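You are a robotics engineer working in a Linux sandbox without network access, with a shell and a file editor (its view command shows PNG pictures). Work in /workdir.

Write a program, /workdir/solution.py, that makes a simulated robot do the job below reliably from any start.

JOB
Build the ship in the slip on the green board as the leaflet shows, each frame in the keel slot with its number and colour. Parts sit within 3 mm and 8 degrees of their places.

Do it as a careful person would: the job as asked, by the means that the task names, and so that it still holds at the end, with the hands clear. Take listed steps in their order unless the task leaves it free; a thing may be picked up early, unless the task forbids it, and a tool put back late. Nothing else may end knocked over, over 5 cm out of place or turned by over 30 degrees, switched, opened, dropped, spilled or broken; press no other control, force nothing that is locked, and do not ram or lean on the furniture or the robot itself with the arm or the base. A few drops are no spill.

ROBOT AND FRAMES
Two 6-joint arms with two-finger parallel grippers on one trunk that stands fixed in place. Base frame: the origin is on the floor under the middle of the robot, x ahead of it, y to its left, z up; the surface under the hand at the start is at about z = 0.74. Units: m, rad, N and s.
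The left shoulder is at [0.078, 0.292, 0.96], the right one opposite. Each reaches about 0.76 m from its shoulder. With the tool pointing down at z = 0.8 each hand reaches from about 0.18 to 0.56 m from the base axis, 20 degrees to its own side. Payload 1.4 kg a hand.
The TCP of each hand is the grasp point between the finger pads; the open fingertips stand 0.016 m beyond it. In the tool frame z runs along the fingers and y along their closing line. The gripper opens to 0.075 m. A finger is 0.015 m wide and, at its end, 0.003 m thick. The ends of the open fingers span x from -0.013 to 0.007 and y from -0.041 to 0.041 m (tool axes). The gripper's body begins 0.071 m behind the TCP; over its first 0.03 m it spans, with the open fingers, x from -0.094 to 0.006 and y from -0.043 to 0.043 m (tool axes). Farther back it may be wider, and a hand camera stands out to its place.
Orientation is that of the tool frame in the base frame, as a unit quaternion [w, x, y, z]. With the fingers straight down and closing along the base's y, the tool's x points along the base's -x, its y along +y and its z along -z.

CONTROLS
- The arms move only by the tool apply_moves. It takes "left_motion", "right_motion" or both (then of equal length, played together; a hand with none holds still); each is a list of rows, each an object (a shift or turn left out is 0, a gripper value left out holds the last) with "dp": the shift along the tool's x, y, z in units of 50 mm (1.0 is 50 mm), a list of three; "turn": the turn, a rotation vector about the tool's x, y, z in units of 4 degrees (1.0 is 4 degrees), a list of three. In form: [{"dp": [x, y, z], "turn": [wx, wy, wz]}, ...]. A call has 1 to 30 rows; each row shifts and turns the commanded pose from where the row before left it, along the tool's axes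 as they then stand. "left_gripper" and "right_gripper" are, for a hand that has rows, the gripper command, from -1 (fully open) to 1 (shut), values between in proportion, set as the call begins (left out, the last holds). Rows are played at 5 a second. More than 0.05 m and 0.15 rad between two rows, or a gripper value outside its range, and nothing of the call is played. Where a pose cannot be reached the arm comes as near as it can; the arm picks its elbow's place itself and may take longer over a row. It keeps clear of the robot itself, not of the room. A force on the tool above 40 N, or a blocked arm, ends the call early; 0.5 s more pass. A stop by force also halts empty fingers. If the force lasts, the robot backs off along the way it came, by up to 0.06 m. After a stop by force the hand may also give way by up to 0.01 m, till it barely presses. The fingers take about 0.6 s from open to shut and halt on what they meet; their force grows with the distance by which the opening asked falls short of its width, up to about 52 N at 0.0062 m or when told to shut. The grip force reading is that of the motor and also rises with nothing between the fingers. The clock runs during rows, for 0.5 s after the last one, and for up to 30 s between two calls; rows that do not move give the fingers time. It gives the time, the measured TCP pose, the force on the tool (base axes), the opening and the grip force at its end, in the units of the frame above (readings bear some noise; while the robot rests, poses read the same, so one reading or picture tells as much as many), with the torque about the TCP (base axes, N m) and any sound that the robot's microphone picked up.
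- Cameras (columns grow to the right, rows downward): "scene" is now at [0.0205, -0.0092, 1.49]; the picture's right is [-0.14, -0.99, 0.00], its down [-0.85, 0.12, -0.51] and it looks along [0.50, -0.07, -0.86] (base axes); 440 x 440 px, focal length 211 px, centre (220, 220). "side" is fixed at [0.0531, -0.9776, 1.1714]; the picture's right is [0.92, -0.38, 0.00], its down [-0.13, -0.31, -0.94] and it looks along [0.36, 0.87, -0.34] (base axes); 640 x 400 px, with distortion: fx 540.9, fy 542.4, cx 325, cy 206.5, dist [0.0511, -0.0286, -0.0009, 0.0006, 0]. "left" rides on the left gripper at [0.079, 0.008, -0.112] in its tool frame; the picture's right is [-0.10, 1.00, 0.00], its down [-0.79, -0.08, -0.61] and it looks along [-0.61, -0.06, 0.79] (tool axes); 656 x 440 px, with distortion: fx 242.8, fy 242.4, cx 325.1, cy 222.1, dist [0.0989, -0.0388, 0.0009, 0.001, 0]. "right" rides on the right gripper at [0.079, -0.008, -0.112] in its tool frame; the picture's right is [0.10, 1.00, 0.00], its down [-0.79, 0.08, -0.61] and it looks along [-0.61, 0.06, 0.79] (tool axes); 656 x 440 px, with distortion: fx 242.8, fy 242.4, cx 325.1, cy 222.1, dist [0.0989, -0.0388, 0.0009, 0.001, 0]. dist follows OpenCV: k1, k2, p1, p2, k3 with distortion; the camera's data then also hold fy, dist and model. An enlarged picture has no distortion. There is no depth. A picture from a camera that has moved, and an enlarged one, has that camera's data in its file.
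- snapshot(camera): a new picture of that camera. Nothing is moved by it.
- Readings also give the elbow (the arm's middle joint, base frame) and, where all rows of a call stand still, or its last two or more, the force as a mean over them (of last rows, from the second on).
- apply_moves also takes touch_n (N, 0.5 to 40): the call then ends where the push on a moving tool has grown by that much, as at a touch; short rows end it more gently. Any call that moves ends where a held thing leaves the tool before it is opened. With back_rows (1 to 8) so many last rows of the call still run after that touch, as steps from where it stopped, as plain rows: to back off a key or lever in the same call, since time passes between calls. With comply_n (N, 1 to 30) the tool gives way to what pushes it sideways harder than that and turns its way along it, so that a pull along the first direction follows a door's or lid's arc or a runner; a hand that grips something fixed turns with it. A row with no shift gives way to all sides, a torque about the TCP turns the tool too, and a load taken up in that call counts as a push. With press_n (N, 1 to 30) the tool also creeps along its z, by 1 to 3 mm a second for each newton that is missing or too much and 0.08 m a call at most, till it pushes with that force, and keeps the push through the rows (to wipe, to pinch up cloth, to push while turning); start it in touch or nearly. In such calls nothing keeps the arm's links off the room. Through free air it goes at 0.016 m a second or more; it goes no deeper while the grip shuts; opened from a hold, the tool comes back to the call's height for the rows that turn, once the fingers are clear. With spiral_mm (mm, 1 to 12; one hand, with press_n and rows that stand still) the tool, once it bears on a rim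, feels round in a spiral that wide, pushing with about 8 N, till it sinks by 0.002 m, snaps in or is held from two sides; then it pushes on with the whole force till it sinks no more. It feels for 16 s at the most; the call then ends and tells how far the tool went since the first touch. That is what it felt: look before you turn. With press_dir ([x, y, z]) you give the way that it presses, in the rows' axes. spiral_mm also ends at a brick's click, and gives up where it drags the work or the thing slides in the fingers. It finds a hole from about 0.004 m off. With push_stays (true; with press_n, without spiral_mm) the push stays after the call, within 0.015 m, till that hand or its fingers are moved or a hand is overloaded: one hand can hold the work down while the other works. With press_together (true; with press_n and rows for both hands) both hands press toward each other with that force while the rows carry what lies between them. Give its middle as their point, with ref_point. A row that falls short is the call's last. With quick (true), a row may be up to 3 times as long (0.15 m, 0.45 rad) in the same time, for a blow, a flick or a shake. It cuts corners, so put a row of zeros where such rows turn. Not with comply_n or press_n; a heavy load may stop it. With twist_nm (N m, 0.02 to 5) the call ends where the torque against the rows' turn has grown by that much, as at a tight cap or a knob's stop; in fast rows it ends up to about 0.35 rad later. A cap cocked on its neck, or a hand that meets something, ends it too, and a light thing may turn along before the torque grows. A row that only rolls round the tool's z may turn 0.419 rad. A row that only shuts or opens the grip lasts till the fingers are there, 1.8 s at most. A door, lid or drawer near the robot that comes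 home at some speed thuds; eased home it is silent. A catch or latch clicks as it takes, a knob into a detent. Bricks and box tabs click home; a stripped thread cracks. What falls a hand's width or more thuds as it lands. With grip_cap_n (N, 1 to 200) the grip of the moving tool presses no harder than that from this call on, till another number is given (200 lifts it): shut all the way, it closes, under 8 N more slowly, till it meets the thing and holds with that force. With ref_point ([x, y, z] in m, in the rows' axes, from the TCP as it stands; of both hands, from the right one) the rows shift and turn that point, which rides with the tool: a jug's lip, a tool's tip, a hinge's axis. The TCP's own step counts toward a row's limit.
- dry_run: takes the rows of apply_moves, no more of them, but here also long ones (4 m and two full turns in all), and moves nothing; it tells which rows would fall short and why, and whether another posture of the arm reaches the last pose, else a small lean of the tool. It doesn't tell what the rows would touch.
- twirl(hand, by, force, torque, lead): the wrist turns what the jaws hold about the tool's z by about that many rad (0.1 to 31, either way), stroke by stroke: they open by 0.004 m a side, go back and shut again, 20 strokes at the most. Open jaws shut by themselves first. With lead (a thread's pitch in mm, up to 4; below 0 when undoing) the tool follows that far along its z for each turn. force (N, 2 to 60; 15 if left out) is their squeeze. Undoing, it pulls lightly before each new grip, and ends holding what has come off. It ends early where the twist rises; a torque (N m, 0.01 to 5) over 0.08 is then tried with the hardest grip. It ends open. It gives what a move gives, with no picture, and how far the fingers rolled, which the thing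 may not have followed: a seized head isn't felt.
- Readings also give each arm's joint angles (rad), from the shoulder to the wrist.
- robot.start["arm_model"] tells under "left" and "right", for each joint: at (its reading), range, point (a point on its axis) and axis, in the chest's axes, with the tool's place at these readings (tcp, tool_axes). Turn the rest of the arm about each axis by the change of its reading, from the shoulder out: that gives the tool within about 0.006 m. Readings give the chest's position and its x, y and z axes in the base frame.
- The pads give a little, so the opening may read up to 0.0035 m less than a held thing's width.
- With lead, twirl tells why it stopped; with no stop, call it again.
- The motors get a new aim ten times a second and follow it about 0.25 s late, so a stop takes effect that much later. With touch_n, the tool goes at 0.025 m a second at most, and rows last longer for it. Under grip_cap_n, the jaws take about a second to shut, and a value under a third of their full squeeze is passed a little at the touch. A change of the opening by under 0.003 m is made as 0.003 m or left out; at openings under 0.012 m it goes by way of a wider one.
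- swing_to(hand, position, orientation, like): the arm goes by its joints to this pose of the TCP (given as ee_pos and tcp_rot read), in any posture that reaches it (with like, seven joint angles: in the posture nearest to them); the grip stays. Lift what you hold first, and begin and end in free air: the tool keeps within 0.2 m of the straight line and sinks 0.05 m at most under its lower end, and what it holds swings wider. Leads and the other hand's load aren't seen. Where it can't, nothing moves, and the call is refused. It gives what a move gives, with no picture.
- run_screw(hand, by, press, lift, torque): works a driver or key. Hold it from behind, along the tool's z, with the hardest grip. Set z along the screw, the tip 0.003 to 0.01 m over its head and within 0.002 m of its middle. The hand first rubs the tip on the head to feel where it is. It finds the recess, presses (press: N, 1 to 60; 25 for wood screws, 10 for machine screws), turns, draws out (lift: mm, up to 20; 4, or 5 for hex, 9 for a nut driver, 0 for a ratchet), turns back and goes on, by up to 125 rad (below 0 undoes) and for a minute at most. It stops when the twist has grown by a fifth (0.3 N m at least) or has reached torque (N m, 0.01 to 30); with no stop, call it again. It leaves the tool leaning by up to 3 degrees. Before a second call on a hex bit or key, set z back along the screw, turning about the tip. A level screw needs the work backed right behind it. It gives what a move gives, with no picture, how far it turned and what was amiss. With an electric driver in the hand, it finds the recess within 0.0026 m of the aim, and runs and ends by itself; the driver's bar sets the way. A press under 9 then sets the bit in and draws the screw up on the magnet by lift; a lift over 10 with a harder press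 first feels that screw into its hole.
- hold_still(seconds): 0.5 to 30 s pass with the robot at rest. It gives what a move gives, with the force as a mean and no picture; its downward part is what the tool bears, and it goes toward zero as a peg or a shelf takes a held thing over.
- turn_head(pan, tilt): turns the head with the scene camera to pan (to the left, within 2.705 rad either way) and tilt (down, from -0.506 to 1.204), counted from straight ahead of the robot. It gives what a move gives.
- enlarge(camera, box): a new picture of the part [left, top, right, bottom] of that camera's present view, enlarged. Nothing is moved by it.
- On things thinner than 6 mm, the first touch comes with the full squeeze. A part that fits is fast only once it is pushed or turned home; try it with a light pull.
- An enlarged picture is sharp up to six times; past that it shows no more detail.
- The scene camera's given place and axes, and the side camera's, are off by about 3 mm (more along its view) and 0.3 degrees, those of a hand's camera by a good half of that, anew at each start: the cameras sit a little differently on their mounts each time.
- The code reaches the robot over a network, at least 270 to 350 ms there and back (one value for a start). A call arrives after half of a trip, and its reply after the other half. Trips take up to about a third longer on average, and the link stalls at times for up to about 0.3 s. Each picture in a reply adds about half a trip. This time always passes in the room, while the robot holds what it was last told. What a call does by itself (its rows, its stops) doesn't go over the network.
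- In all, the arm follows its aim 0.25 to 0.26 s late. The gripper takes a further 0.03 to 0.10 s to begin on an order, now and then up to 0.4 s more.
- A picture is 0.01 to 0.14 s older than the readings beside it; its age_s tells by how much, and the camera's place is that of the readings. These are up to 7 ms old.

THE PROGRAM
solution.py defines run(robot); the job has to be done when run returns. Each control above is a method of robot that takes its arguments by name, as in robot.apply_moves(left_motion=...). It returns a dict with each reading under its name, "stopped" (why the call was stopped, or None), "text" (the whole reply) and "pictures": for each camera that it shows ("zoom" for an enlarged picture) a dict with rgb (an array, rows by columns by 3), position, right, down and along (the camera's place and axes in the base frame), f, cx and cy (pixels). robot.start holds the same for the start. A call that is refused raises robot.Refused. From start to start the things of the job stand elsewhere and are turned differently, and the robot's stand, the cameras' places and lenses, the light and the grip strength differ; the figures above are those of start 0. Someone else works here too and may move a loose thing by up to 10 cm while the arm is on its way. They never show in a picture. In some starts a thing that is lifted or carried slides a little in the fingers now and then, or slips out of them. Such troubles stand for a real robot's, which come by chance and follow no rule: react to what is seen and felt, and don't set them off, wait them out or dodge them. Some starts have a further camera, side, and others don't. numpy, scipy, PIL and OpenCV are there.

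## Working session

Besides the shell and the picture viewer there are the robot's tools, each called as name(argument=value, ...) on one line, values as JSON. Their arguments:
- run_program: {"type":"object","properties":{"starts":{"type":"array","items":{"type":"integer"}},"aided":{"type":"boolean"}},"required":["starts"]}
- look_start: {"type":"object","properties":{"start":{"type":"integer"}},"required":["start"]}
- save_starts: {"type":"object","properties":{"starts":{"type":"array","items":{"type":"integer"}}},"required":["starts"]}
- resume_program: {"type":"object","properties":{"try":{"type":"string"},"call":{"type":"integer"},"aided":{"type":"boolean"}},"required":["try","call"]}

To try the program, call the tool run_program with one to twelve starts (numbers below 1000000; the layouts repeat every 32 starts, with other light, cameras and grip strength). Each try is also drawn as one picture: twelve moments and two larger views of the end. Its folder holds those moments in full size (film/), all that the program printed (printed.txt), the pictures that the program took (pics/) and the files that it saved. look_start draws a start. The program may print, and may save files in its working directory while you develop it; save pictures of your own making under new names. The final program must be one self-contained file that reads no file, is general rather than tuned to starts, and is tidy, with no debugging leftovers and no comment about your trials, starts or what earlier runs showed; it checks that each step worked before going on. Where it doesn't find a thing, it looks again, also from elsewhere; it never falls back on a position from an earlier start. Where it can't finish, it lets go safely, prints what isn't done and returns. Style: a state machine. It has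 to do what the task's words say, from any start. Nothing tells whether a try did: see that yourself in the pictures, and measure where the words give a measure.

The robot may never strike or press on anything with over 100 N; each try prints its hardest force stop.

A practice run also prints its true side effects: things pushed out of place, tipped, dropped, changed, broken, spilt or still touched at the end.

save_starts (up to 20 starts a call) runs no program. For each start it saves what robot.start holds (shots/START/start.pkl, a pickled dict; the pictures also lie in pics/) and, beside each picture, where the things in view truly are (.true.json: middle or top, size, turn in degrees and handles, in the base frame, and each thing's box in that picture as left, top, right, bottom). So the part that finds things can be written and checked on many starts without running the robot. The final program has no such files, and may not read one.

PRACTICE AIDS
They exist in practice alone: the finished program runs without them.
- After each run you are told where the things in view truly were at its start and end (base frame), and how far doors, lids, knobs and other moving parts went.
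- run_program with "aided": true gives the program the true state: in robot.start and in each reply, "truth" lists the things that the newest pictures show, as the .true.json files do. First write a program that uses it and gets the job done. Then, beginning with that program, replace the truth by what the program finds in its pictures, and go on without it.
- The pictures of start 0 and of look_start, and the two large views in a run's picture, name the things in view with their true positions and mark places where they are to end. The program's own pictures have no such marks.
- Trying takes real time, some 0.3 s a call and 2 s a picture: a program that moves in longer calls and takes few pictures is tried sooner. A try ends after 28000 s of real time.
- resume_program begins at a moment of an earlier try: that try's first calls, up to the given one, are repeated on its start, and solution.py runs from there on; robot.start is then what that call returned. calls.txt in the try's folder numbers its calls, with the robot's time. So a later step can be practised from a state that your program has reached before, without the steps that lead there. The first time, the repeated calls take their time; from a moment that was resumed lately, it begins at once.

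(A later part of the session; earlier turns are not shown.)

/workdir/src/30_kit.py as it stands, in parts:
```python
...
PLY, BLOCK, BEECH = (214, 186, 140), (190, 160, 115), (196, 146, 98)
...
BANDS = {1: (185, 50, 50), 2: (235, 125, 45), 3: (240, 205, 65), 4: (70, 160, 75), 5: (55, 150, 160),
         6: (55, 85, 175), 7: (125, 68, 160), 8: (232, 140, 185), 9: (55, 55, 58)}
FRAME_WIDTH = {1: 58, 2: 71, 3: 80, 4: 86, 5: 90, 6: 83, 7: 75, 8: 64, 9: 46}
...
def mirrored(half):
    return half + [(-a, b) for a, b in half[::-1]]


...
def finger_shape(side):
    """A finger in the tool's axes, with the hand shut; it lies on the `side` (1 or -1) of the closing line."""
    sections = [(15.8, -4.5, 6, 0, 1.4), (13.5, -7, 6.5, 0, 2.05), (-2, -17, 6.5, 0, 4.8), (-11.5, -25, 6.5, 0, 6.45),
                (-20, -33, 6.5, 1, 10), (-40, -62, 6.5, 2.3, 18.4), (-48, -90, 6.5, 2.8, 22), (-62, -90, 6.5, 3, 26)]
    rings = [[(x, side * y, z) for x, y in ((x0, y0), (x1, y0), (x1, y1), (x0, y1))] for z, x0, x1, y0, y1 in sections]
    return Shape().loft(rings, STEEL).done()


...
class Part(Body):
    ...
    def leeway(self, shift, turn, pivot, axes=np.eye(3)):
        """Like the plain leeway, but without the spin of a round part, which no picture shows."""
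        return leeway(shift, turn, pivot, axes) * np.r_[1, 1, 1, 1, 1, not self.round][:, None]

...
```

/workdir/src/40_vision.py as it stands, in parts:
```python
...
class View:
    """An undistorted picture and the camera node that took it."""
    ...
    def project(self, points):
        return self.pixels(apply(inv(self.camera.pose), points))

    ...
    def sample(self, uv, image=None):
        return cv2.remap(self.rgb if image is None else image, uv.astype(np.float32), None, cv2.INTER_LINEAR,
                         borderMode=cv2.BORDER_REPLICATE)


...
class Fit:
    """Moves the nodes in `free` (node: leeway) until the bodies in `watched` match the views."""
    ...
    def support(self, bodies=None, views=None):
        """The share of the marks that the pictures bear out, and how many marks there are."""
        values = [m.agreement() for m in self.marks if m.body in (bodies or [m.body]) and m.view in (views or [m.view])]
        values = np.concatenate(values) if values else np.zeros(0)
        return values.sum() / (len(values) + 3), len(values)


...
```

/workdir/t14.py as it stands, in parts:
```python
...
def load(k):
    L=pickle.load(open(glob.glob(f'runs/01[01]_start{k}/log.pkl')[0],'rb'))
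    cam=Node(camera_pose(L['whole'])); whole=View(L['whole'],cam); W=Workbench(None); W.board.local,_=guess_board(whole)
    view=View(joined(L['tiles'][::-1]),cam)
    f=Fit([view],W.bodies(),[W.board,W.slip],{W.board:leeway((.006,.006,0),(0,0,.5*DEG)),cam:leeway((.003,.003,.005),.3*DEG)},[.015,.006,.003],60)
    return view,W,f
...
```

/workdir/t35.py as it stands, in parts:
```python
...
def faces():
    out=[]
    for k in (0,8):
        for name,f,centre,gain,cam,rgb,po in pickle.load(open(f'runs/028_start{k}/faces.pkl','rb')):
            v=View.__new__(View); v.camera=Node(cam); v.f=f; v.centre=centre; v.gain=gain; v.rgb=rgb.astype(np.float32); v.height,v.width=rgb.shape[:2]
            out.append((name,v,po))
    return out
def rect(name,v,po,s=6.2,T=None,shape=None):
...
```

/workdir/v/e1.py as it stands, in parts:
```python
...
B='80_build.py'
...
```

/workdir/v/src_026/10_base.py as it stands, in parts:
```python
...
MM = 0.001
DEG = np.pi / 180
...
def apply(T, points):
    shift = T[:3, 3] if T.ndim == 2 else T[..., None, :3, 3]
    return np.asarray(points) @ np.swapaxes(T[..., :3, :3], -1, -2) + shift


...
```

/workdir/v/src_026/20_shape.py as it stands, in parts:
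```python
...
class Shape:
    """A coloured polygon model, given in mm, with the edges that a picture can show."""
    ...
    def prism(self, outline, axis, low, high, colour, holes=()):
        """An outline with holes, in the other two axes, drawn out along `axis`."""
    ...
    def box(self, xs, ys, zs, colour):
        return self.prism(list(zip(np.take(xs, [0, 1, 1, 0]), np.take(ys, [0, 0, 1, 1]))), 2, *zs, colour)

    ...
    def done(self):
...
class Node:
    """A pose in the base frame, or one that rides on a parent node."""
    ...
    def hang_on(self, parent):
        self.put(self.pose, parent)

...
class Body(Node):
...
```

```bash
cd /workdir && cat src/70_plan.py; cat dbg.py
```

```text
# ----------------------------------------------------------------------------- grips and places

Place = namedtuple("Place", "host local gates")         # a pose on a host, and the heights on the way down to it
Plan = namedtuple("Plan", "cost arm grip width place")
BOARD_GATES, STAND_GATES = [(6, 6), HOME], [(15, 15), (5, 5), HOME]
SPARE = 0.010                                           # the fingers open this much wider than the part
TIGHTNESS = [-1, 0, 1, 2, 3, 5, 8, 12], [np.inf, np.inf, 9, 5, 2.5, 1, 0.3, 0]


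def tightness(room):
    return np.array(TIGHTNESS[1] + [0])[np.searchsorted(TIGHTNESS[0], room)]


def tool_costs(arm, stages, skin, relief):
    """How bad it is for the arm to take up, one after another, the tool poses in each column of `stages`."""
    which, seeds, sums = np.flatnonzero(stages[0][:, 2, 2] < -0.3), None, 0
    costs = np.full(len(stages[0]), np.inf)
    for tools in stages:
        if len(which):
            q, reached = arm.linkage.solve(tools[which], seeds)
            sums = sums + np.where(reached, strain(arm.linkage, q) / 2, np.inf)
            which, seeds, sums = which[sums < np.inf], q[sums < np.inf], sums[sums < np.inf]
        if len(which):
            room, gap = room_at(arm, seeds, skin, relief)
            sums += tightness(room) + np.where(gap < 8, np.inf, np.maximum(30 - gap, 0) / 8)
    costs[which] = sums
    return costs


def grip_costs(arm, part, T, relief, wanted, gate=(0, 0)):
    """How bad each of the wanted grips is for the arm, with the part at T and on its way there through a gate."""
    costs = np.full(part.grips.shape[:3], np.inf)
    for width in np.unique(part.widths):
        chosen = wanted & (part.widths == width)[:, None]
        grips = part.grips[chosen]
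        tilted = T @ moving_ends(part.ends(grips), np.outer(np.subtract(gate, gate[0]), (0, 0, MM))) @ grips
        stages = [T @ grips, raised(tilted, max(0.04, gate[0] * MM + 0.015))]
        costs[chosen] = tool_costs(arm, stages, arm.skin(width + SPARE), relief)
    return costs


def own_costs(arm, part, board):
    """How bad each grip is in itself: by its lean and its spot, and by the room that the part leaves the hand."""
    T = raised(board, 0.2)
    relief = Relief(board, [Body(part.shape, T)])
    room = np.stack([relief.clearance(apply(T @ part.grips[:, k], arm.skin(width + SPARE)))
                     for k, width in enumerate(part.widths)], 1)
    spots = norm(part.spots - part.spots[0], axis=1)[:, None, None] / 0.03
    return tightness(room) / 2 + ((LEANS - part.kind.lean) / 20) ** 2 + spots


def best_pairing(part, pick, place, upright):
    """The cheapest grip for taking the part and putting it down: its cost, its index, and the twin it ends as."""
    turns = part.kind.turns if upright else 1
    step = len(part.widths) // turns
    totals = np.stack([pick + np.roll(place, -twin * step, 1) for twin in range(turns)])
    twin, *index = np.unravel_index(np.argmin(totals), totals.shape)
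    return totals.min(), tuple(index), twin


def free_places(bench, part, relief, near):
    """Yields places where the part can be put down, with their cost: empty stands, then spots near `near`."""
    stands = [(*stand, yaw) for stand in part.kind.stands for yaw in (0, np.pi)]
    if part.kind is FRAME:
        stands += [(*block, yaw) for block in KEEL_BLOCKS for yaw in (-np.pi / 2, np.pi / 2)]
    for local in standing(np.reshape(stands, (-1, 3)) * (MM, MM, 1)):
        if relief.clearance(apply(raised(bench.board.pose @ local, 0.017), part.skin)) >= 5:
            yield 0, Place(bench.board, local, STAND_GATES)
    now = np.argmax(part.rests[:, 2, :3] @ part.pose[2, :3])
    spots = np.array(list(itertools.product(np.arange(-0.19, 0.12, 0.015), np.arange(-0.4, 0.4, 0.015))))
    spots = spots[np.argsort(norm(apply(bench.board.pose, np.c_[spots, np.zeros(len(spots))])[:, :2] - near, axis=1))]
    taken = {}
    for spot, yaw, rest in itertools.product(spots, np.array([0, 45, -45, 90, -90, 135, -135, 180]) * DEG, {0, now}):
        local = flat_pose(*spot, 0, yaw) @ part.rests[rest]
        if over_edge(apply(local, part.shape.corners)).max() > -0.003:
            continue
        if all(norm(spot - other) > 0.04 for other in taken.setdefault((yaw, rest), [])):
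            if relief.clearance(apply(raised(bench.board.pose @ local, 0.013), part.skin)) >= 12:
                taken[yaw, rest].append(spot)
                yield 12 * bool(stands and rest == 0), Place(bench.board, local, BOARD_GATES)


def resting_place(bench, arm, part):
    """The best place to put down a part as the hand now holds it."""
    relief = bench.relief(but=part)
    extras, places = zip(*itertools.islice(free_places(bench, part, relief, (0.35, 0.15 * arm.side)), 100))
    tools = bench.board.pose @ np.array([place.local for place in places]) @ inv(part.local)
    costs = extras + tool_costs(arm, [tools, raised(tools, 0.04)], arm.skin(arm.width + SPARE), relief)
    if costs.min() == np.inf:
        raise Trouble(f"there is no place to put down the {part.name}")
    return places[np.argmin(costs)]


def viewpoint(bench, arms, spot):
    """The arm and the tool's pose from which a hand's camera has a clear view of a spot on the board."""
    yaws, leans = np.array(list(itertools.product(range(0, 360, 30), (0, -20, 20, 40)))).T * DEG
    turns, relief, choices = np.array([tool_turn(*angles) for angles in zip(yaws, leans)]), bench.relief(), []
    for arm in arms:
        sight = apply(arm.camera.local, np.outer(np.linspace(0.1, 1, 19), (0, -0.07, 0.25)))
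        tools = pose(apply(bench.board.pose, (*spot, 0)), turns) @ pose(-sight[-1])
        costs = tool_costs(arm, [tools], np.vstack([arm.skin(Arm.FULL_OPENING), sight[:-4]]), relief)
        costs += 4 * leans ** 2 + 2 * arm.parked
        choices.append((costs.min(), arm, tools[np.argmin(costs)]))
    cost, arm, T = min(choices, key=lambda choice: choice[0])
    return (arm, T) if cost < np.inf else (None, None)


def hemmed_in(bench, arms):
    """A loose part that the growing ship would put out of reach, if there is one."""
    finals = {bench.slip: bench.slip.pose}
    for index, part in enumerate(bench.parts):
        if part.found and not part.seated and not part.kind.stands:
            ship = [Body(other.shape, finals[other]) for other in bench.parts[:index]]
            later = Relief(bench.board.pose, bench.landmarks + ship + [p for p in bench.parts[index + 1:] if p.found])
            own = own_costs(arms[0], part, bench.board.pose)
            then, now = (min((own + grip_costs(arm, part, part.pose, relief, own < np.inf)).min() for arm in arms)
                         for relief in (later, bench.relief(but=part)))
            if then > now + 4:
                return part
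        finals[part] = finals[part.host] @ part.seat
    return None


def make_plan(bench, arms, part, aside=False):
    """The arm and the grip that bring the part to its seat, or else to a spot from where another grip can."""
    relief, own = bench.relief(but=part), own_costs(arms[0], part, bench.board.pose)
    picks = {arm: own + grip_costs(arm, part, part.pose, relief, own < np.inf) for arm in arms}
    seats = {arm: grip_costs(arm, part, part.host.pose @ part.seat, relief, own < np.inf, part.kind.gates[0])
             for arm in arms}
    plans = [Plan(np.inf, *[None] * 4)]
    for arm in arms * (not aside):
        cost, index, twin = best_pairing(part, picks[arm], seats[arm], True)
        place = Place(part.host, part.twins(part.seat)[twin], part.kind.gates)
        plans.append(Plan(cost + 0.7 * arm.parked, arm, part.grips[index], part.widths[index[1]], place))
    first, second = (min(arms, key=lambda arm: (costs[arm] + own).min()) for costs in (picks, seats))
    bound = picks[first].min() + (seats[second] + own).min() + 9
    near = (0.34, 0.12 * (first.side + second.side))
    for extra, place in itertools.islice(free_places(bench, part, relief, near), 80):
        if min(plan.cost for plan in plans) <= bound + 2 + extra:
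            break
        between = {arm: grip_costs(arm, part, bench.board.pose @ place.local, relief, own < np.inf)
                   for arm in {first, second}}
        cost, index, _ = best_pairing(part, picks[first], between[first], False)
        onward = best_pairing(part, own + between[second], seats[second], True)[0]
        plans.append(Plan(cost + onward + 9 + extra, first, part.grips[index], part.widths[index[1]], place))
    plan = min(plans, key=lambda plan: plan.cost)
    if plan.cost == np.inf:
        raise Trouble(f"no grip brings the {part.name} to its place")
    return plan



# ---- development instrumentation
import os, time, pickle, traceback
LIMIT = int(os.environ.get('X', 0)) or __LIMIT__
SKIP = __SKIP__
_log = open('log.txt', 'w', buffering=1)
_looks = open('looks.pkl', 'wb'); _n = [0]; _moves = open('moves.pkl', 'wb')
np.set_printoptions(precision=1, suppress=True, linewidth=250)
def L(*a): print(*a, file=_log)
def _overlay(view, fit):
    im = np.clip(view.rgb, 0, 255).astype(np.uint8)[:, :, ::-1].copy()
    for m in fit.marks:
        if m.view is not view: continue
        for p, a in zip(view.project(apply(m.body.pose, m.own)), m.agreement()):
            c = (0, 0, 255) if a < 0.4 else ((255, 255, 0) if m.printed else ((255, 0, 0) if m.body not in fit.free else (255, 0, 255)))
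            x, y = np.rint(p).astype(int); im[max(y, 0):y + 2, max(x, 0):x + 2] = c
    return im
class _Robot:
    def __init__(s, r): s.r, s.start, s.Refused, s.calls, s.last = r, r.start, r.Refused, 0, r.start
    def __getattr__(s, k):
        def f(**kw):
            s.calls += 1; out = getattr(s.r, k)(**kw)
            if k != 'enlarge': pickle.dump((s.calls, k, kw, {a: b for a, b in out.items() if a != 'pictures'}), _moves); _moves.flush()
            if 'truth' in out: s.truth = out['truth']
            if k == 'apply_moves':
                s.last = out
                if out['stopped']: L('   STOP', out['stopped'])
            return out
        return f
def _wrap(B):
    global Fit
    F0 = Fit
    class Fit(F0):
        def __init__(s, views, bodies, watched, free, reaches, starts=24):
            super().__init__(views, bodies, watched, free, reaches, starts)
            arm = next((a for a in B.arms if a.tool in free), None)
            if arm:
                _n[0] += 1; cv2.imwrite(f'f{_n[0]:03d}.jpg', _overlay(views[0], s), [1, 85])
                for v in views[1:]: cv2.imwrite(f'{"w" if v.camera is arm.camera else "h"}{_n[0]:03d}.jpg', _overlay(v, s), [1, 85])
                if B.part.kind not in (FRAME, KEEL) and 0: pickle.dump((_n[0], B.robot.calls, B.part.name, views[0].f, views[0].centre, views[0].gain, views[0].camera.pose, cv2.imencode('.jpg', np.clip(views[0].rgb, 0, 255).astype(np.uint8), [1, 95])[1], {**{p.name: p.pose for p in B.bench.known_parts()}, 'board': B.bench.board.pose, 'f0': arm.fingers[0].pose, 'f1': arm.fingers[1].pose}, B.anchor is not None), _looks); _looks.flush()
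                t = pose_twist(inv(s.base[arm.tool]) @ arm.tool.local)
                st = s.support(B.bench.landmarks + [p for p in B.bench.parts if p.seated], [v for v in views if v.camera is arm.camera])
                txt = f'   f{_n[0]:03d} v{len(views)} tool{t[:3] / MM}{t[3:] / DEG} st {st[0]:.2f}/{st[1]}'
                for node in free:
                    if node is not arm.tool and node is not B.bench.head:
                        t = pose_twist(inv(s.base[node]) @ node.local); su = s.support([node] if node is not arm.camera else arm.fingers, views[:1])
                        if su[1] or node is B.part: txt += f' | {getattr(node, "name", "cam")} {su[0]:.2f}/{su[1]} {t[:3] / MM}{t[3:] / DEG}'
                        if views[-1].camera is not arm.camera and node is B.part: su = s.support([node], views[-1:]); txt += f' head {su[0]:.2f}/{su[1]}'
                L(txt)
    def state(name):
        f = getattr(B, name)
        def g():
            L(f'[{B.robot.calls} t={B.robot.last.get("time", 0):.0f} real={time.time() - t0:.0f} cpu={time.process_time():.0f}] {name} {B.part.name if B.part else ""}')
            if name == 'choose' and sum(p.seated for p in B.bench.parts) >= LIMIT: return B.finish
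            try: out = f()
            except Exception as e: L('   EXC', repr(e)); raise
            if name == 'check' and 'truth' in B.robot.__dict__:
                th = B.robot.truth; th = th['things'] if isinstance(th, dict) else th
                me = apply(B.part.pose, B.part.shape.middle); t = min(th, key=lambda t: norm(t['centre'] - me))
                L('   TRUTH', t['name'], t['centre'], t.get('foot_top_z'), t['yaw'], t['tilt'], 'mine', me / MM)
            if name == 'survey':
                L('   missing', [f'{p.name} {p.merit:.2f}' for p in B.bench.parts if p.merit < SURE and not p.seated])
            if name == 'comb': L(f'   merit {B.part.merit:.2f}', apply(B.part.pose, B.part.shape.middle) / MM, f'tilt {tilt_of(B.part.pose) / DEG:.0f}')
            if name == 'choose' and B.plan and out.__name__ in ('approach', 'calibrate'):
                p = B.plan; L(f'   plan {B.part.name} {p.arm.hand} cost {p.cost:.1f} spot {apply(p.grip, PAD) / MM} lean {np.degrees(np.arcsin(-p.grip[2, 0])):.0f} to {getattr(p.place.host, "name", "board/slip")} {p.place.local[:3, 3] / MM}')
            return out
        g.__name__ = name; setattr(B, name, g)
    t0 = time.time()
    for name in __STATES__: state(name)
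    dp0 = B.depth
    def depth():
        B.gaps = off0
        try: return dp0()
        finally: B.gaps = gaps
    B.depth = depth
    off0 = B.gaps; ta0 = B.tool_at; gate = [0]
    def tool_at(g): gate[0] = g[0]; return ta0(g)
    def gaps():
        g = off0(); pl = B.plan.place; t = pose_twist(inv(pl.host.pose @ pl.local) @ B.part.pose); G = g / MM; long = np.ptp(B.part.kind.ends)
        L(f'      gate {gate[0]:g} f{_n[0]:03d} {G[0]}{G[1] if long else ""} r{t[3:] / DEG} aim {B.aim[:1 + bool(long), :2].ravel() / MM} d {(B.arm.aimed_pose() - B.arm.tool.pose)[:3, 3] / MM} F {np.array(B.robot.last[B.arm.hand + "_force"])} w {B.arm.width / MM:.1f}')
        return g
    B.gaps = gaps; B.tool_at = tool_at
def run(robot):
    if 'arm_model' not in robot.start or 'left' not in robot.start.get('pictures', {}):
        base = pickle.load(open('/workdir/shots/__START__/start.pkl', 'rb'))
        robot.start = {**base, **{k: v for k, v in robot.start.items() if k != 'pictures'}}
    B = Builder(_Robot(robot)); _wrap(B)
    for p in B.bench.parts[:SKIP]:
        p.local, p.parent, p.merit, p.seated = p.seat, p.host, 2, True
    try: B.run()
    except Exception as e: L(traceback.format_exc()); print('CRASH', repr(e))
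```

```bash
cd /workdir && cat src/80_build.py
```

```text
# ----------------------------------------------------------------------------- the state machine

class Builder:
    """Builds the ship. Each state is a method that does one step, checks it, and returns the next state."""
    MOST_FAILURES = 5

    def __init__(self, robot):
        self.robot = robot
        self.bench = Workbench(robot)
        self.arms = [Arm(robot, hand) for hand in HANDS]
        self.arm = self.part = self.plan = None
        self.anchor = None                  # the held part's pose in the hand; None while the hand is empty
        self.aim = np.zeros((2, 3))         # how far beside their places the held part's two ends are aimed
        self.fetched = []                   # parts that were brought into reach ahead of their turn
        self.mishaps = 0

    def run(self):
        state = self.prepare
        while state:
            try:
                state = state()
            except (Trouble, self.robot.Refused) as trouble:
                print(f"{state.__name__}: {trouble}")
                self.mishaps += 1
                state = self.recover if self.mishaps < 60 else None
        missing = [part.name for part in self.bench.parts if not part.seated]
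        print("Not done: " + ", ".join(missing) if missing else "The ship is built.")

    # --- states

    def prepare(self):
        for arm in self.arms:
            arm.swing(arm.park_pose())
            arm.set_fingers(Arm.FULL_OPENING)
            arm.parked = True
        return self.survey

    def survey(self):
        self.park(self.arms)
        self.bench.survey(self.bench.overview())
        return self.choose

    def choose(self):
        waiting = [part for part in self.bench.parts if not part.seated]
        if not waiting or waiting[0].failures >= self.MOST_FAILURES:
            return self.finish
        early = hemmed_in(self.bench, self.arms) if len(waiting) == len(self.bench.parts) else None
        early = None if early in self.fetched else early
        self.part = early or waiting[0]
        if self.part.merit < SURE and self.part.unsearched:
            return self.comb
        if not self.part.found:
            return self.seek
        self.plan = make_plan(self.bench, self.arms, self.part, aside=bool(early))
        self.take(self.plan.arm)
        return self.approach if self.arm.calibrated else self.calibrate

    def calibrate(self):
        """Learns from a few looks at the board where the hand and its camera truly are."""
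        arm, bench = self.arm, self.bench
        for x, y, z, yaw, lean in [(0.3, 0.14, 0.96, 0, 5), (0.32, 0.2, 0.92, -50, 5), (0.34, 0.02, 0.92, 35, 20)]:
            y = arm.side * y + 0.5 * bench.board.pose[1, 3]
            self.go(arm, pose((x, y, z), tool_turn(arm.side * yaw * DEG, lean * DEG)), Arm.FULL_OPENING)
            view, bodies = arm.view(), bench.bodies() + arm.fingers
            if not arm.calibrated:
                match_colours(view, bodies, arm.tool, arm.doubt())
            free = {arm.tool: leeway(0.004, 1 * DEG), arm.camera: leeway(0.0015, 0)}
            fit = Fit([view], bodies, bench.landmarks + arm.fingers, free, [0.01, 0.004, 0.002, 0.001], 60)
            if fit.support(bench.landmarks)[0] > 0.42:
                arm.trust(fit.covariance(arm.tool))
                arm.calibrated = True
            else:
                fit.undo()
        if not arm.calibrated:
            raise Trouble(f"the {arm.hand} camera does not make out the board")
        return self.choose

    def approach(self):
        """Goes to just over the part and finds it in the hand's camera."""
        part, plan = self.part, self.plan
        self.go(self.arm, self.hover(), plan.width + SPARE)
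        before = part.pose
        if not self.look_at_loose(0.003):
            return self.seek
        part.merit = max(part.merit, SURE)
        return self.grasp if pose_gap(before, part.pose)[0] < 0.008 else self.choose

    def grasp(self):
        arm, part, plan = self.arm, self.part, self.plan
        arm.lower(part.pose @ plan.grip)
        if not self.look_at_loose(0.0015):
            self.rise(0.04)
            return self.seek
        if pose_gap(arm.tool.pose, part.pose @ plan.grip)[0] > 0.002:
            arm.lower(part.pose @ plan.grip)
        if pose_gap(arm.tool.pose, part.pose @ plan.grip)[0] > 0.005:
            raise Trouble(f"the fingers do not get down to the {part.name}")
        arm.set_fingers(0)
        if not self.holds():
            raise Trouble(f"the fingers shut to {arm.width / MM:.1f} mm on the {part.name}")
        part.hang_on(arm.tool)
        self.anchor = part.local = squeezed(part, plan.grip)
        self.aim = np.zeros((2, 3))
        if self.depth() > 0:
            self.look_at_load(slack=1)
            return self.work_in
        self.rise(0.03)
        self.look_at_load(slack=1, with_place=False)
        return self.carry

    def carry(self):
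        self.aim = np.zeros((2, 3))
        self.go(self.arm, raised(self.tool_at(self.plan.place.gates[0]), 0.012))
        self.look_at_load(slack=1)
        return self.line_up

    def line_up(self):
        """Brings the part to just over its place."""
        gate = self.plan.place.gates[0]
        self.aim[:] = self.bias()
        for attempt in range(8):
            self.arm.lower(self.tool_at(gate))
            self.look_at_load()
            if norm((self.gaps() - self.aim)[:, :2], axis=1).max() < 0.001 + 0.0003 * attempt:
                return self.work_in
        raise Trouble(f"the {self.part.name} cannot be lined up")

    def work_in(self):
        """Lowers the part from gate to gate. Where it lands on a rim, it is lifted a little and aimed anew."""
        arm, gates = self.arm, self.plan.place.gates
        level = pushes = hops = 0
        for _ in range(36):
            gaps = self.gaps()
            across = norm(gaps[:, :2], axis=1).max()
            allowed = np.array(gates[1:]) * MM + 0.003 + self.part.long * (0.0012 + 0.0008 * bool(pushes))
            before, level = level, 1 + (gaps[:, 2] < allowed).all(1).sum()
            if across > 0.007:
                break
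            if level == len(gates):
                return self.release
            if level > before:
                pushes = hops = 0
                arm.glide(self.pressed(level, 0, gaps), Arm.CREEP)
            elif level == before and pushes < (3 if gates[level] == HOME else across < 0.0012):
                pushes += 1
                arm.glide(self.pressed(level, pushes, gaps), Arm.CREEP)
            else:
                pushes, hops = 0, hops + 1
                groping = RNG.normal(0, np.clip(hops - 3, 0, 5) * 0.00015, 3)
                change = 0.7 * (self.aim - self.bias()) - 0.4 * gaps + groping
                self.aim = self.bias() + np.clip(change, -0.002, 0.002) * (1, 1, 0)
                arm.descend(raised(self.tool_at(gates[level - 1]), 0.010 if level == 1 else 0.004), self.tool_at(gates[level]))
            self.look_at_load()
        raise Trouble(f"the {self.part.name} does not go in")

    def release(self):
        arm, part, place = self.arm, self.part, self.plan.place
        arm.glide(arm.tool.pose, Arm.CREEP)
        arm.set_fingers(self.plan.width + SPARE)
        part.hang_on(place.host)
        self.anchor = None
        self.rise(self.hover()[2, 3] - arm.tool.pose[2, 3])
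        return self.check

    def check(self):
        """Looks whether the part is where it was meant to be put."""
        part, place = self.part, self.plan.place
        part.local = place.local
        if not self.look_at_loose(0.0015):
            return self.seek
        if place.host is part.host:
            middle = pose(part.shape.middle)
            shift, turn = pose_gap(part.local @ middle, place.local @ middle)
            if shift > 0.0035 or turn > 7 * DEG:
                raise Trouble(f"the {part.name} sits {shift / MM:.1f} mm and {turn / DEG:.1f} degrees off")
            part.local, part.seated = part.local if part.kind is FRAME else part.seat, True
        elif part is not next(part for part in self.bench.parts if not part.seated):
            self.fetched.append(part)
        return self.choose

    def seek(self):
        """Starts the search for a part that is not where it was thought to be."""
        self.part.hang_on(self.bench.board)
        self.part.merit, self.part.failures = 0, self.part.failures + 1
        return self.survey

    def comb(self):
        """Looks for the part with a hand's camera, at the next of the spots where it may be."""
        bench, part = self.bench, self.part
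        arm, T = viewpoint(bench, self.arms, part.unsearched[0])
        if arm:
            self.take(arm)
            if not arm.calibrated:
                return self.calibrate
        spot = part.unsearched.pop(0)
        if arm:
            self.go(arm, T, Arm.FULL_OPENING)
            corners = np.c_[spot + bench.PATCH * [(1, 1), (1, -1), (-1, 1), (-1, -1)], np.zeros(4)]
            view = arm.view(apply(bench.board.pose, corners))
            self.look([view], {})
            bench.find(part, view, (spot, bench.PATCH), arm.fingers)
        return self.choose

    def recover(self):
        """Brings the arm back under control after a step that went wrong."""
        part, arm = self.part, self.arm
        if arm is None:
            return self.prepare
        part.failures += 1
        if self.anchor is not None and self.holds():
            self.rise(max(self.depth(), 0) + 0.012)
            if part.failures > self.MOST_FAILURES + 2:
                return self.let_go
            return self.carry if part.failures % 2 and part.failures < self.MOST_FAILURES else self.set_down
        dropped, self.anchor = self.anchor is not None, None
        if not arm.parked:
            arm.set_fingers(max(arm.width, self.plan.width + SPARE if self.plan else 0))
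            self.rise(0.03)
        return self.seek if dropped else self.choose

    def set_down(self):
        """Gives up this grip: the part is put on the board, to be taken anew."""
        self.plan = self.plan._replace(place=resting_place(self.bench, self.arm, self.part))
        return self.carry

    def let_go(self):
        """The last resort: lowers the part until it is about to touch something, and opens the hand."""
        arm, part = self.arm, self.part
        skin, drops = np.vstack([arm.skin(arm.width), apply(part.local, part.skin)]), np.arange(0, 0.3, 0.002)
        room = self.bench.relief(but=part).clearance(apply(raised(arm.tool.pose, -drops), skin))
        arm.glide(raised(arm.tool.pose, -drops[np.argmax(room < 0)]), 2 * Arm.CREEP)
        part.hang_on(self.bench.board)
        self.anchor = None
        arm.set_fingers(self.plan.width + SPARE)
        self.rise(0.04)
        return self.finish

    def finish(self):
        self.park(self.arms)

    # --- moving

    def go(self, arm, T, opening=None):
        """Takes a clear way to a pose, with whatever the hand holds."""
        held = self.part if self.anchor is not None and arm is self.arm else None
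        skin = arm.skin(max(arm.width, opening or 0))
        if held:
            skin = np.vstack([skin, apply(held.local, held.skin)])
        goal = arm.linkage.solve(T[None])[0][0]
        if pose_gap(arm.linkage.true_pose(goal), T)[0] > 0.01:
            raise Trouble(f"the {arm.hand} arm cannot reach that far")
        arm.travel(find_path(arm, goal, skin, self.bench.relief(but=held)), 0.7 if held else 1, opening)

    def park(self, arms):
        for arm in arms:
            if not arm.parked:
                self.go(arm, arm.park_pose())
                arm.parked = True

    def take(self, arm):
        """Makes this the working arm, and gets the other out of its way."""
        self.park([other for other in self.arms if other is not arm])
        self.arm = arm

    def rise(self, height):
        self.arm.glide(raised(self.arm.tool.pose, height + 0.005), 0.008)

    def hover(self):
        """The tool's pose straight over its grip on the part, with the fingertips clear of the part."""
        T = self.part.pose @ self.plan.grip
        top = apply(self.part.pose, self.part.skin)[:, 2].max()
        return raised(T, top + 0.015 - apply(T, (0, 0, 0.016))[2])

    def ends(self):
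        """The part's leading and trailing end as they are to lie, in the axes of its host."""
        return apply(self.plan.place.local, self.part.ends(self.plan.grip))

    def gaps(self):
        """How far the two ends are from there."""
        return apply(inv(self.plan.place.host.pose) @ self.part.pose, self.part.ends(self.plan.grip)) - self.ends()

    def depth(self):
        """How far the part is below its first gate, if it is over its place."""
        gaps = self.gaps()
        return self.plan.place.gates[0][0] * MM - gaps[:, 2].min() if norm(gaps[:, :2], axis=1).max() < 0.012 else -1

    def bias(self):
        """A part that touches down is shoved outward by the yielding arm, so it is aimed a little inward."""
        return 0.001 * self.arm.inward() @ self.plan.place.host.pose[:3, :3] * (1, 1, 0)

    def tool_at(self, gate):
        """The tool's pose that holds the part over its place, with its two ends at the gate's heights."""
        place, shifts = self.plan.place, self.aim + np.outer(gate, (0, 0, MM))
        return place.host.pose @ moving_ends(self.ends(), shifts) @ place.local @ inv(self.part.local)

    def pressed(self, level, pushes, gaps):
        """The tool's aim for pressing the part through a gate. It slants inward, or the part would wedge itself."""
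        gates = np.array(self.plan.place.gates) * MM
        lead = min(0.2 * np.min(gates[level - 1] - gates[level]), 0.003) * (level == len(gates) - 1)
        down = max(0.002 + 0.003 * pushes - np.max(gaps[:, 2] - gates[level]), 0)
        return shifted(self.tool_at(gates[level] / MM), (lead + 0.002 * pushes) * self.arm.inward() - (0, 0, down))

    def holds(self):
        return max(self.plan.width - 0.007, 0.0008) < self.arm.width < self.plan.width + 0.003

    # --- looking

    def look(self, views, subjects, reach=0.0):
        """Fits the tool, and the subjects within their leeway, to the hand's view and any further ones.

        After a long move, or if the view shows too little that stands still, the hand's whole picture is added.
        """
        bench, arm = self.bench, self.arm
        steady = bench.landmarks + [part for part in bench.parts if part.seated]
        watched = steady + [part for part in subjects if part not in steady]
        free = {view.camera: leeway(0.0005, 0.03 * DEG) for view in views if view.camera is not arm.camera}
        for host in (part for part in bench.parts if part.seated and part in (bench.parts[0], self.part.host)):
            host.local, free[host] = host.seat, host.play()
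        for wide in (False, True)[arm.fresh:]:
            reaches = [max(reach, 0.008 if wide else 0.004), 0.003, 0.0015]
            doubt = arm.doubt() * (2 if wide and not arm.fresh else 1)
            own = views[:1] + ([arm.view()] if wide else [])
            fit = Fit(own + views[1:], bench.bodies() + arm.fingers, watched, {arm.tool: doubt, **free, **subjects}, reaches, 40)
            support, count = fit.support(steady, own)
            if support > 0.45 and support * count > 40:
                arm.trust(fit.covariance(arm.tool))
                return fit
            fit.undo()
        raise Trouble(f"the {arm.hand} camera does not make out the board")

    def look_at_loose(self, shift):
        """Whether the part is seen where it should be; its pose is set by what is seen."""
        part = self.part
        turn = np.clip(1.5 * shift / part.size, 1 * DEG, 5 * DEG)
        if part.parent is self.bench.board:
            basis = self.bench.resting_leeway(part, shift, turn)
        else:
            basis = part.leeway(shift, turn, part.shape.middle)
        points = np.vstack([apply(part.pose, part.skin), apply(self.arm.tool.pose, (0, 0, 0.016))])
        views = [self.arm.view(points)]
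        return self.look(views, {part: basis}, 4 * shift).support([part], views)[0] > 0.35

    def look_at_load(self, slack=0, with_place=True):
        """Measures how the part lies in the hand and, if asked, where its place is.

        With slack, or if it is not seen where it was, it may have slid in the fingers. A long part swivels
        between the pads, which the head's camera sees better than the hand's.
        """
        arm, part, place = self.arm, self.part, self.plan.place
        if not self.holds():
            raise Trouble(f"the {part.name} has left the hand")
        points = apply(part.pose, part.skin)
        if with_place:
            points = np.vstack([points, apply(place.host.pose @ place.local, part.skin)])
        views = [arm.view(points)] + ([self.bench.head_view(points)] if part.long else [])
        hand, results = inv(self.anchor), []
        shift, turn = np.array([0.6, 0.25, 0.6]) * MM, np.array([0.4, 1 + part.long, 0.6]) * DEG
        for scale in (1 + slack, 8):
            part.local = self.anchor
            basis = part.leeway(scale * shift, scale * turn, apply(hand, PAD), hand[:3, :3])
            fit = self.look(views, {part: basis}, scale * 0.002 + 0.004 * part.long)
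            support, count = fit.support([part], views[:1])
            moved = np.abs(fit.x[fit.spans[part]]).max() * scale > 2 - part.long
            results.append((support - 0.06 * len(results), part.local, moved or slack))
            if support > 0.5 and not slack:
                break
        support, part.local, moved = max(results, key=lambda result: result[0])
        if support < 0.25 and count > 20:
            part.local = self.anchor
            raise Trouble(f"the {part.name} is not seen in the hand")
        if moved:
            self.anchor = part.local


def squeezed(part, grip):
    """The part's pose in the hand once the fingers have shut and brought it between them."""
    spot, line = apply(grip, PAD), grip[:3, 1]
    if len(part.widths) > 4:
        line = unit(part.local[1, :3] * (1, 1, 0))
    T = turned_about(apply(part.local, spot), np.cross(part.local[:3, :3] @ line, (0, 1, 0))) @ part.local
    return shifted(T, (0, -apply(T, spot)[1], 0))


def run(robot):
    Builder(robot).run()
```

```bash
cd /workdir && cat t26.py | head -40; cat x9.py; sed -n 272,292p src/40_vision.py
```

```text
from dev import *
def looks(run):
    out=[]
    with open(f'runs/{run}/looks.pkl','rb') as f:
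        while True:
            try: out.append(pickle.load(f))
            except EOFError: return out
def mkview(l):
    n,calls,name,f,centre,gain,cam,jpg,poses,held=l
    v=View.__new__(View); v.camera=Node(cam); v.f=f; v.centre=centre; v.gain=gain
    v.rgb=cv2.imdecode(jpg,1).astype(np.float32); v.height,v.width=v.rgb.shape[:2]
    return v
W=Workbench(None); P={p.name:p for p in W.parts}
def crop(l,size=330,draw=False,part=None,zr=None):
    v=mkview(l); p=part or P[l[2]]; T=l[8][l[2]]; pts=p.shape.points
    if zr: pts=pts[(pts[:,2]>=zr[0]*MM)&(pts[:,2]<=zr[1]*MM)]
    uv=v.project(apply(T,pts)); c=(uv.min(0)+uv.max(0))/2; h=np.ptp(uv,axis=0).max()*0.62+4; s=size/(2*h)
    M=np.array([[s,0,size/2-s*c[0]],[0,s,size/2-s*c[1]]])
    im=cv2.warpAffine((255*(v.rgb/255)**0.6).astype(np.uint8)[:,:,::-1].copy(),M,(size,size),flags=cv2.INTER_CUBIC)
    if draw:
        e=p.shape.edges; sight=(inv(T)@v.camera.pose)[:3,3]-e[:,:3]
        a,b=np.sum(sight*e[:,6:9],1)>0,np.sum(sight*e[:,9:12],1)>0
        for x in e[np.where(e[:,12]>0,a!=b,a|b)]:
            q=v.project(apply(T,x[:6].reshape(2,3)))@M[:,:2].T+M[:,2]
            cv2.line(im,*[tuple(np.rint(8*k).astype(int).tolist()) for k in q],(255,0,255),1,cv2.LINE_AA,3)
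    cv2.putText(im,f'{l[0]}',(2,12),0,.45,(0,255,255))
    return im
if __name__=='__main__':
    L=[l for k in (0,6,4) for l in looks(f'026_start{k}')]
    rows=[]
    for name in ('grating','far cask','capstan'):
        c=[l for l in L if l[2]==name and name in l[8]]; h=[l for l in c if l[9]]; f=[l for l in c if not l[9]]
        rows.append(np.hstack([crop(f[-3]),crop(h[0]),crop(h[len(h)//2]),crop(f[-1],draw=True)]))
    c=[l for l in L if l[2]=='aft mast']; 
    rows.append(np.hstack([crop(c[1],zr=(90,140)),crop(c[1],zr=(90,140),draw=True),crop(c[2],zr=(0,10)),crop(c[3],zr=(0,10),draw=True)]))
    cv2.imwrite('v/a.png',np.vstack(rows))

import pickle
def run(robot):
    B=Builder(robot); B.prepare(); B.survey(); L,R=B.arms; W=B.bench
    B.take(R); B.part=W.parts[1]; B.calibrate(); B.take(L); B.calibrate()
    k=int(round((W.board.pose[1,3]+.136)/.05)); out=[]
    for j,p in enumerate(W.parts[1+3*k:4+3*k]):
        B.part=p; B.arm=L; B.plan=make_plan(W,[L],p); B.plan=B.plan._replace(grip=p.grips[1,0,9]); 
        B.approach(); B.grasp()
        F=pose((.40,.07,.90)); B.go(L,F@inv(p.local))
        for yaw,lean,d in ((90,40,.07),(80,55,.09)):
            Rm=tool_turn(yaw*DEG,lean*DEG); T=pose(apply(F,(0,0,.02))-Rm@(unit(np.array([-.079,0,.112]))*d),Rm)
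            try:
                B.go(R,T,.075); v=zoomed(robot,'right',R.camera,apply(p.pose,p.shape.corners),.2)
                out.append((p.name,v.f,v.centre,np.ones(3),v.camera.pose,np.clip(v.rgb,0,255).astype(np.uint8),{p.name:p.pose,'f0':L.fingers[0].pose,'f1':L.fingers[1].pose}))
            except (Trouble,robot.Refused) as e: print(yaw,p.name,e)
        pickle.dump(out,open('faces.pkl','wb'))
        B.go(R,pose((.3,-.25,.97),tool_turn(45*DEG,10*DEG)))
        D=W.board.pose@pose([(-.085,.12,.05),(.0,.06,.07),(.085,.14,.04)][j],rot((0,0,[.3,0,-.2][j]))); B.go(L,D@inv(p.local))
        L.set_fingers(.03); B.anchor=None; p.hang_on(W.board); p.merit=0; B.rise(.03)
    B.park(B.arms); W.overview()
    def solve(self, reach, starts):
        marks = self.marks
        slope = np.vstack([np.hstack([m.slope(node) @ basis for node, basis in self.free.items()]) for m in marks])
        offset = np.vstack([m.offset for m in marks]) + (slope @ self.x)[:, None]
        strength = np.vstack([m.strength for m in marks])
        per_metre = np.concatenate([m.view.f / m.depth for m in marks])
        fine = np.hypot(0.5, 0.00012 * per_metre)
        x = self.x + RNG.standard_normal((starts, len(self.x))) * (np.arange(starts) > 0)[:, None]
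        widest = reach / (4 if starts > 1 else 2.5)
        for blur in np.r_[np.geomspace(widest, 0.0001, 10), 0, 0, 0]:
            width = np.hypot(fine, blur * per_metre)
            miss = offset - (x @ slope.T)[:, :, None]
            like = strength * np.exp(-0.5 * (miss / width[:, None]) ** 2)
            share = like / (like.sum(2, keepdims=True) + 0.1)
            weight = 0.25 / width ** 2
            normal = np.einsum("sn,ni,nj->sij", share.sum(2) * weight, slope, slope, optimize=True) + np.eye(x.shape[1])
            x = np.linalg.solve(normal, ((np.sum(share * offset, 2) * weight) @ slope)[..., None])[..., 0]
        best = np.argmax(0.25 * np.log(like.sum(2) + 0.1).sum(1) - 0.5 * np.sum(x * x, 1))
        self.x, self.spread = x[best], inv(normal[best])
        for node, basis in self.free.items():
            node.local = self.base[node] @ twist_pose(basis @ self.x[self.spans[node]])
```

```bash
cd /workdir && cat > t36.py <<'E'
from t35 import *
def faces29():
    out=[]
    for k in (4,0,6):
        for name,f,centre,gain,cam,rgb,po in pickle.load(open(f'runs/029_start{k}/faces.pkl','rb')):
            v=View.__new__(View); v.camera=Node(cam); v.f=f; v.centre=centre; v.gain=gain; v.rgb=rgb.astype(np.float32); v.height,v.width=rgb.shape[:2]
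            out.append((name,v,po))
    return out
if __name__=='__main__':
    F=faces29(); print([(f[0],f[1].rgb.shape) for f in F])
    ims=[]
    for n in range(1,10):
        fs=[f for f in F if f[0]==f'frame {n}']
        ims.append(cv2.resize(np.clip(fs[0][1].rgb,0,255).astype(np.uint8)[:,:,::-1],(500,335)))
    cv2.imwrite('v/o.png',np.vstack([np.hstack(ims[i:i+3]) for i in (0,3,6)]))
E
python3 t36.py
```

```text
[('frame 1', (444, 656, 3)), ('frame 1', (444, 656, 3)), ('frame 2', (444, 656, 3)), ('frame 2', (444, 656, 3)), ('frame 3', (444, 656, 3)), ('frame 3', (444, 656, 3)), ('frame 4', (444, 656, 3)), ('frame 4', (444, 656, 3)), ('frame 5', (444, 656, 3)), ('frame 5', (444, 656, 3)), ('frame 6', (444, 656, 3)), ('frame 6', (444, 656, 3)), ('frame 7', (444, 656, 3)), ('frame 7', (444, 656, 3)), ('frame 8', (444, 656, 3)), ('frame 8', (444, 656, 3)), ('frame 9', (444, 656, 3)), ('frame 9', (444, 656, 3))]
```

View /workdir/v/o.png

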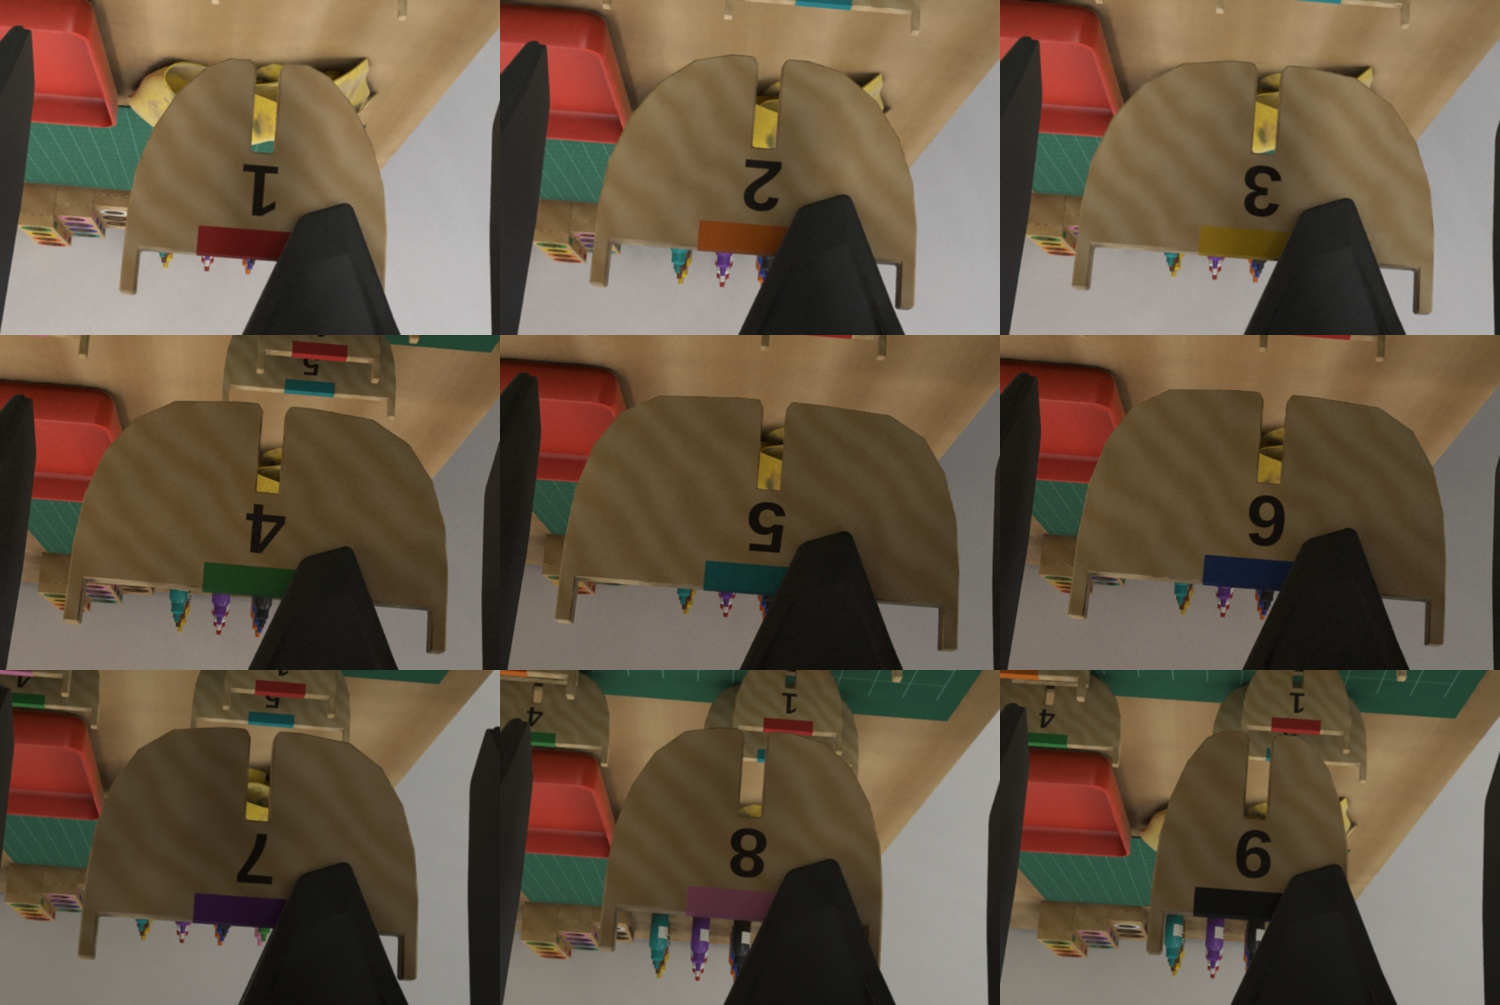

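```bash
cd /workdir && cat > t37.py <<'E'
from t36 import *
def known(number):
    w=FRAME_WIDTH[number]/2
    half=[(2.75,22.3),(2.75,2),(3.9,0),(0.3*w,0.2),(0.6*w,3),(0.77*w,8),(0.9*w,17),(0.975*w,30),(w,46),(w,56),(w-2.7,56),(w-3.4,54),(w-3.4,46)]
    s=Shape().prism(mirrored(half),1,-2.52,2.52,PLY).box((-13,13),(-2.62,2.62),(40.1,46.2),BANDS[number]).done()
    e=s.edges; lowz=np.minimum(e[:,2],e[:,5])/MM; ax=np.maximum(abs(e[:,0]),abs(e[:,3]))/MM
    s.edges=e[(lowz>39)|(ax<4)]
    return s
out={}
for name,v,po in faces29():
    n=int(name[-1]); B=Body(known(n),po[name]); Fs=[Body(finger_shape(s),po[f]) for s,f in ((1,'f0'),(-1,'f1'))]
    v.rgb=cv2.GaussianBlur(v.rgb,(0,0),.6); v.gain=np.float32(np.median(v.sample(v.project(apply(B.pose,np.array([[x,2.5,z] for x in (-12,-10,10,12) for z in (12,20,30)])*MM))[None])[0],0)/(np.array(PLY)*.56))
    hold=Node(B.pose); 
    for b in [B]+Fs: b.hang_on(hold)
    best=None
    for t in range(4):
        hold.local=po[name]
        fit=Fit([v],[B]+Fs,[B],{hold:leeway(.003,1.5*DEG,(0,0,.03))},[.009,.003,.0015,.001],100)
        s=fit.support([B])
        if best is None or s[0]>best[0][0]: best=(s,hold.local,fit.x)
    print(name,best[0],np.round(best[2],1)); out.setdefault(name,[]).append((v,best[1]))
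pickle.dump({k:[t for v,t in x] for k,x in out.items()},open('v/faceposes.pkl','wb'))
ims=[rect(f'frame {n}',out[f'frame {n}'][0][0],None,s=5,T=out[f'frame {n}'][0][1]) for n in range(1,10)]
cv2.imwrite('v/o.png',np.vstack([np.hstack(ims[i:i+3]) for i in (0,3,6)]))
E
python3 t37.py
```

```text
frame 1 (np.float64(0.5830349239258391), 84) [-0.6  1.2  0.8 -0.2 -0.1 -0.1]
frame 1 (np.float64(0.8441450767472644), 81) [-0.2  0.4  1.1  0.  -0.2  0.1]
frame 2 (np.float64(0.5782449453004447), 110) [-0.6  1.4  0.2  0.4 -0.1  0. ]
frame 2 (np.float64(0.8523712934624238), 88) [-0.2  0.6  1.  -0.  -0.2  0.1]
frame 3 (np.float64(0.61136447273299), 114) [-0.6  1.6  0.6  0.6  0.   0.5]
frame 3 (np.float64(0.8790091145471812), 97) [-0.4  0.5  0.8 -0.2 -0.   0.3]
frame 4 (np.float64(0.6563033606216698), 113) [-0.7  1.5  0.9  0.4 -0.1  0.2]
frame 4 (np.float64(0.8956526771944303), 98) [-0.   0.7  1.5 -0.2 -0.1  0.3]
frame 5 (np.float64(0.660822057220706), 117) [-0.7  1.7  0.7  0.   0.2  0.5]
frame 5 (np.float64(0.8847188492373423), 107) [0.  1.1 1.4 0.1 0.1 0.2]
frame 6 (np.float64(0.6753375847563308), 115) [-0.8  1.7  0.3  0.1  0.2  0.3]
frame 6 (np.float64(0.8919909479990347), 96) [-0.1  0.9  0.9 -0.1  0.2  0.2]
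frame 7 (np.float64(0.6171015553483625), 107) [-0.2  1.8  0.4  0.2 -0.1  0.1]
frame 7 (np.float64(0.8587113395060421), 93) [ 0.5  1.1  1.3 -0.1 -0.3  0. ]
frame 8 (np.float64(0.5844438664379085), 94) [ 0.5  1.5  0.2  0.9 -0.3 -0.1]
frame 8 (np.float64(0.8504238466096987), 88) [ 0.5  1.   0.8  0.2 -0.3  0. ]
frame 9 (np.float64(0.7944259530329516), 87) [-0.2  1.6  0.3  0.4 -0.4  0.1]
frame 9 (np.float64(0.8480067233853793), 63) [ 0.1  0.4  1.  -0.1 -0.5  0.3]
```

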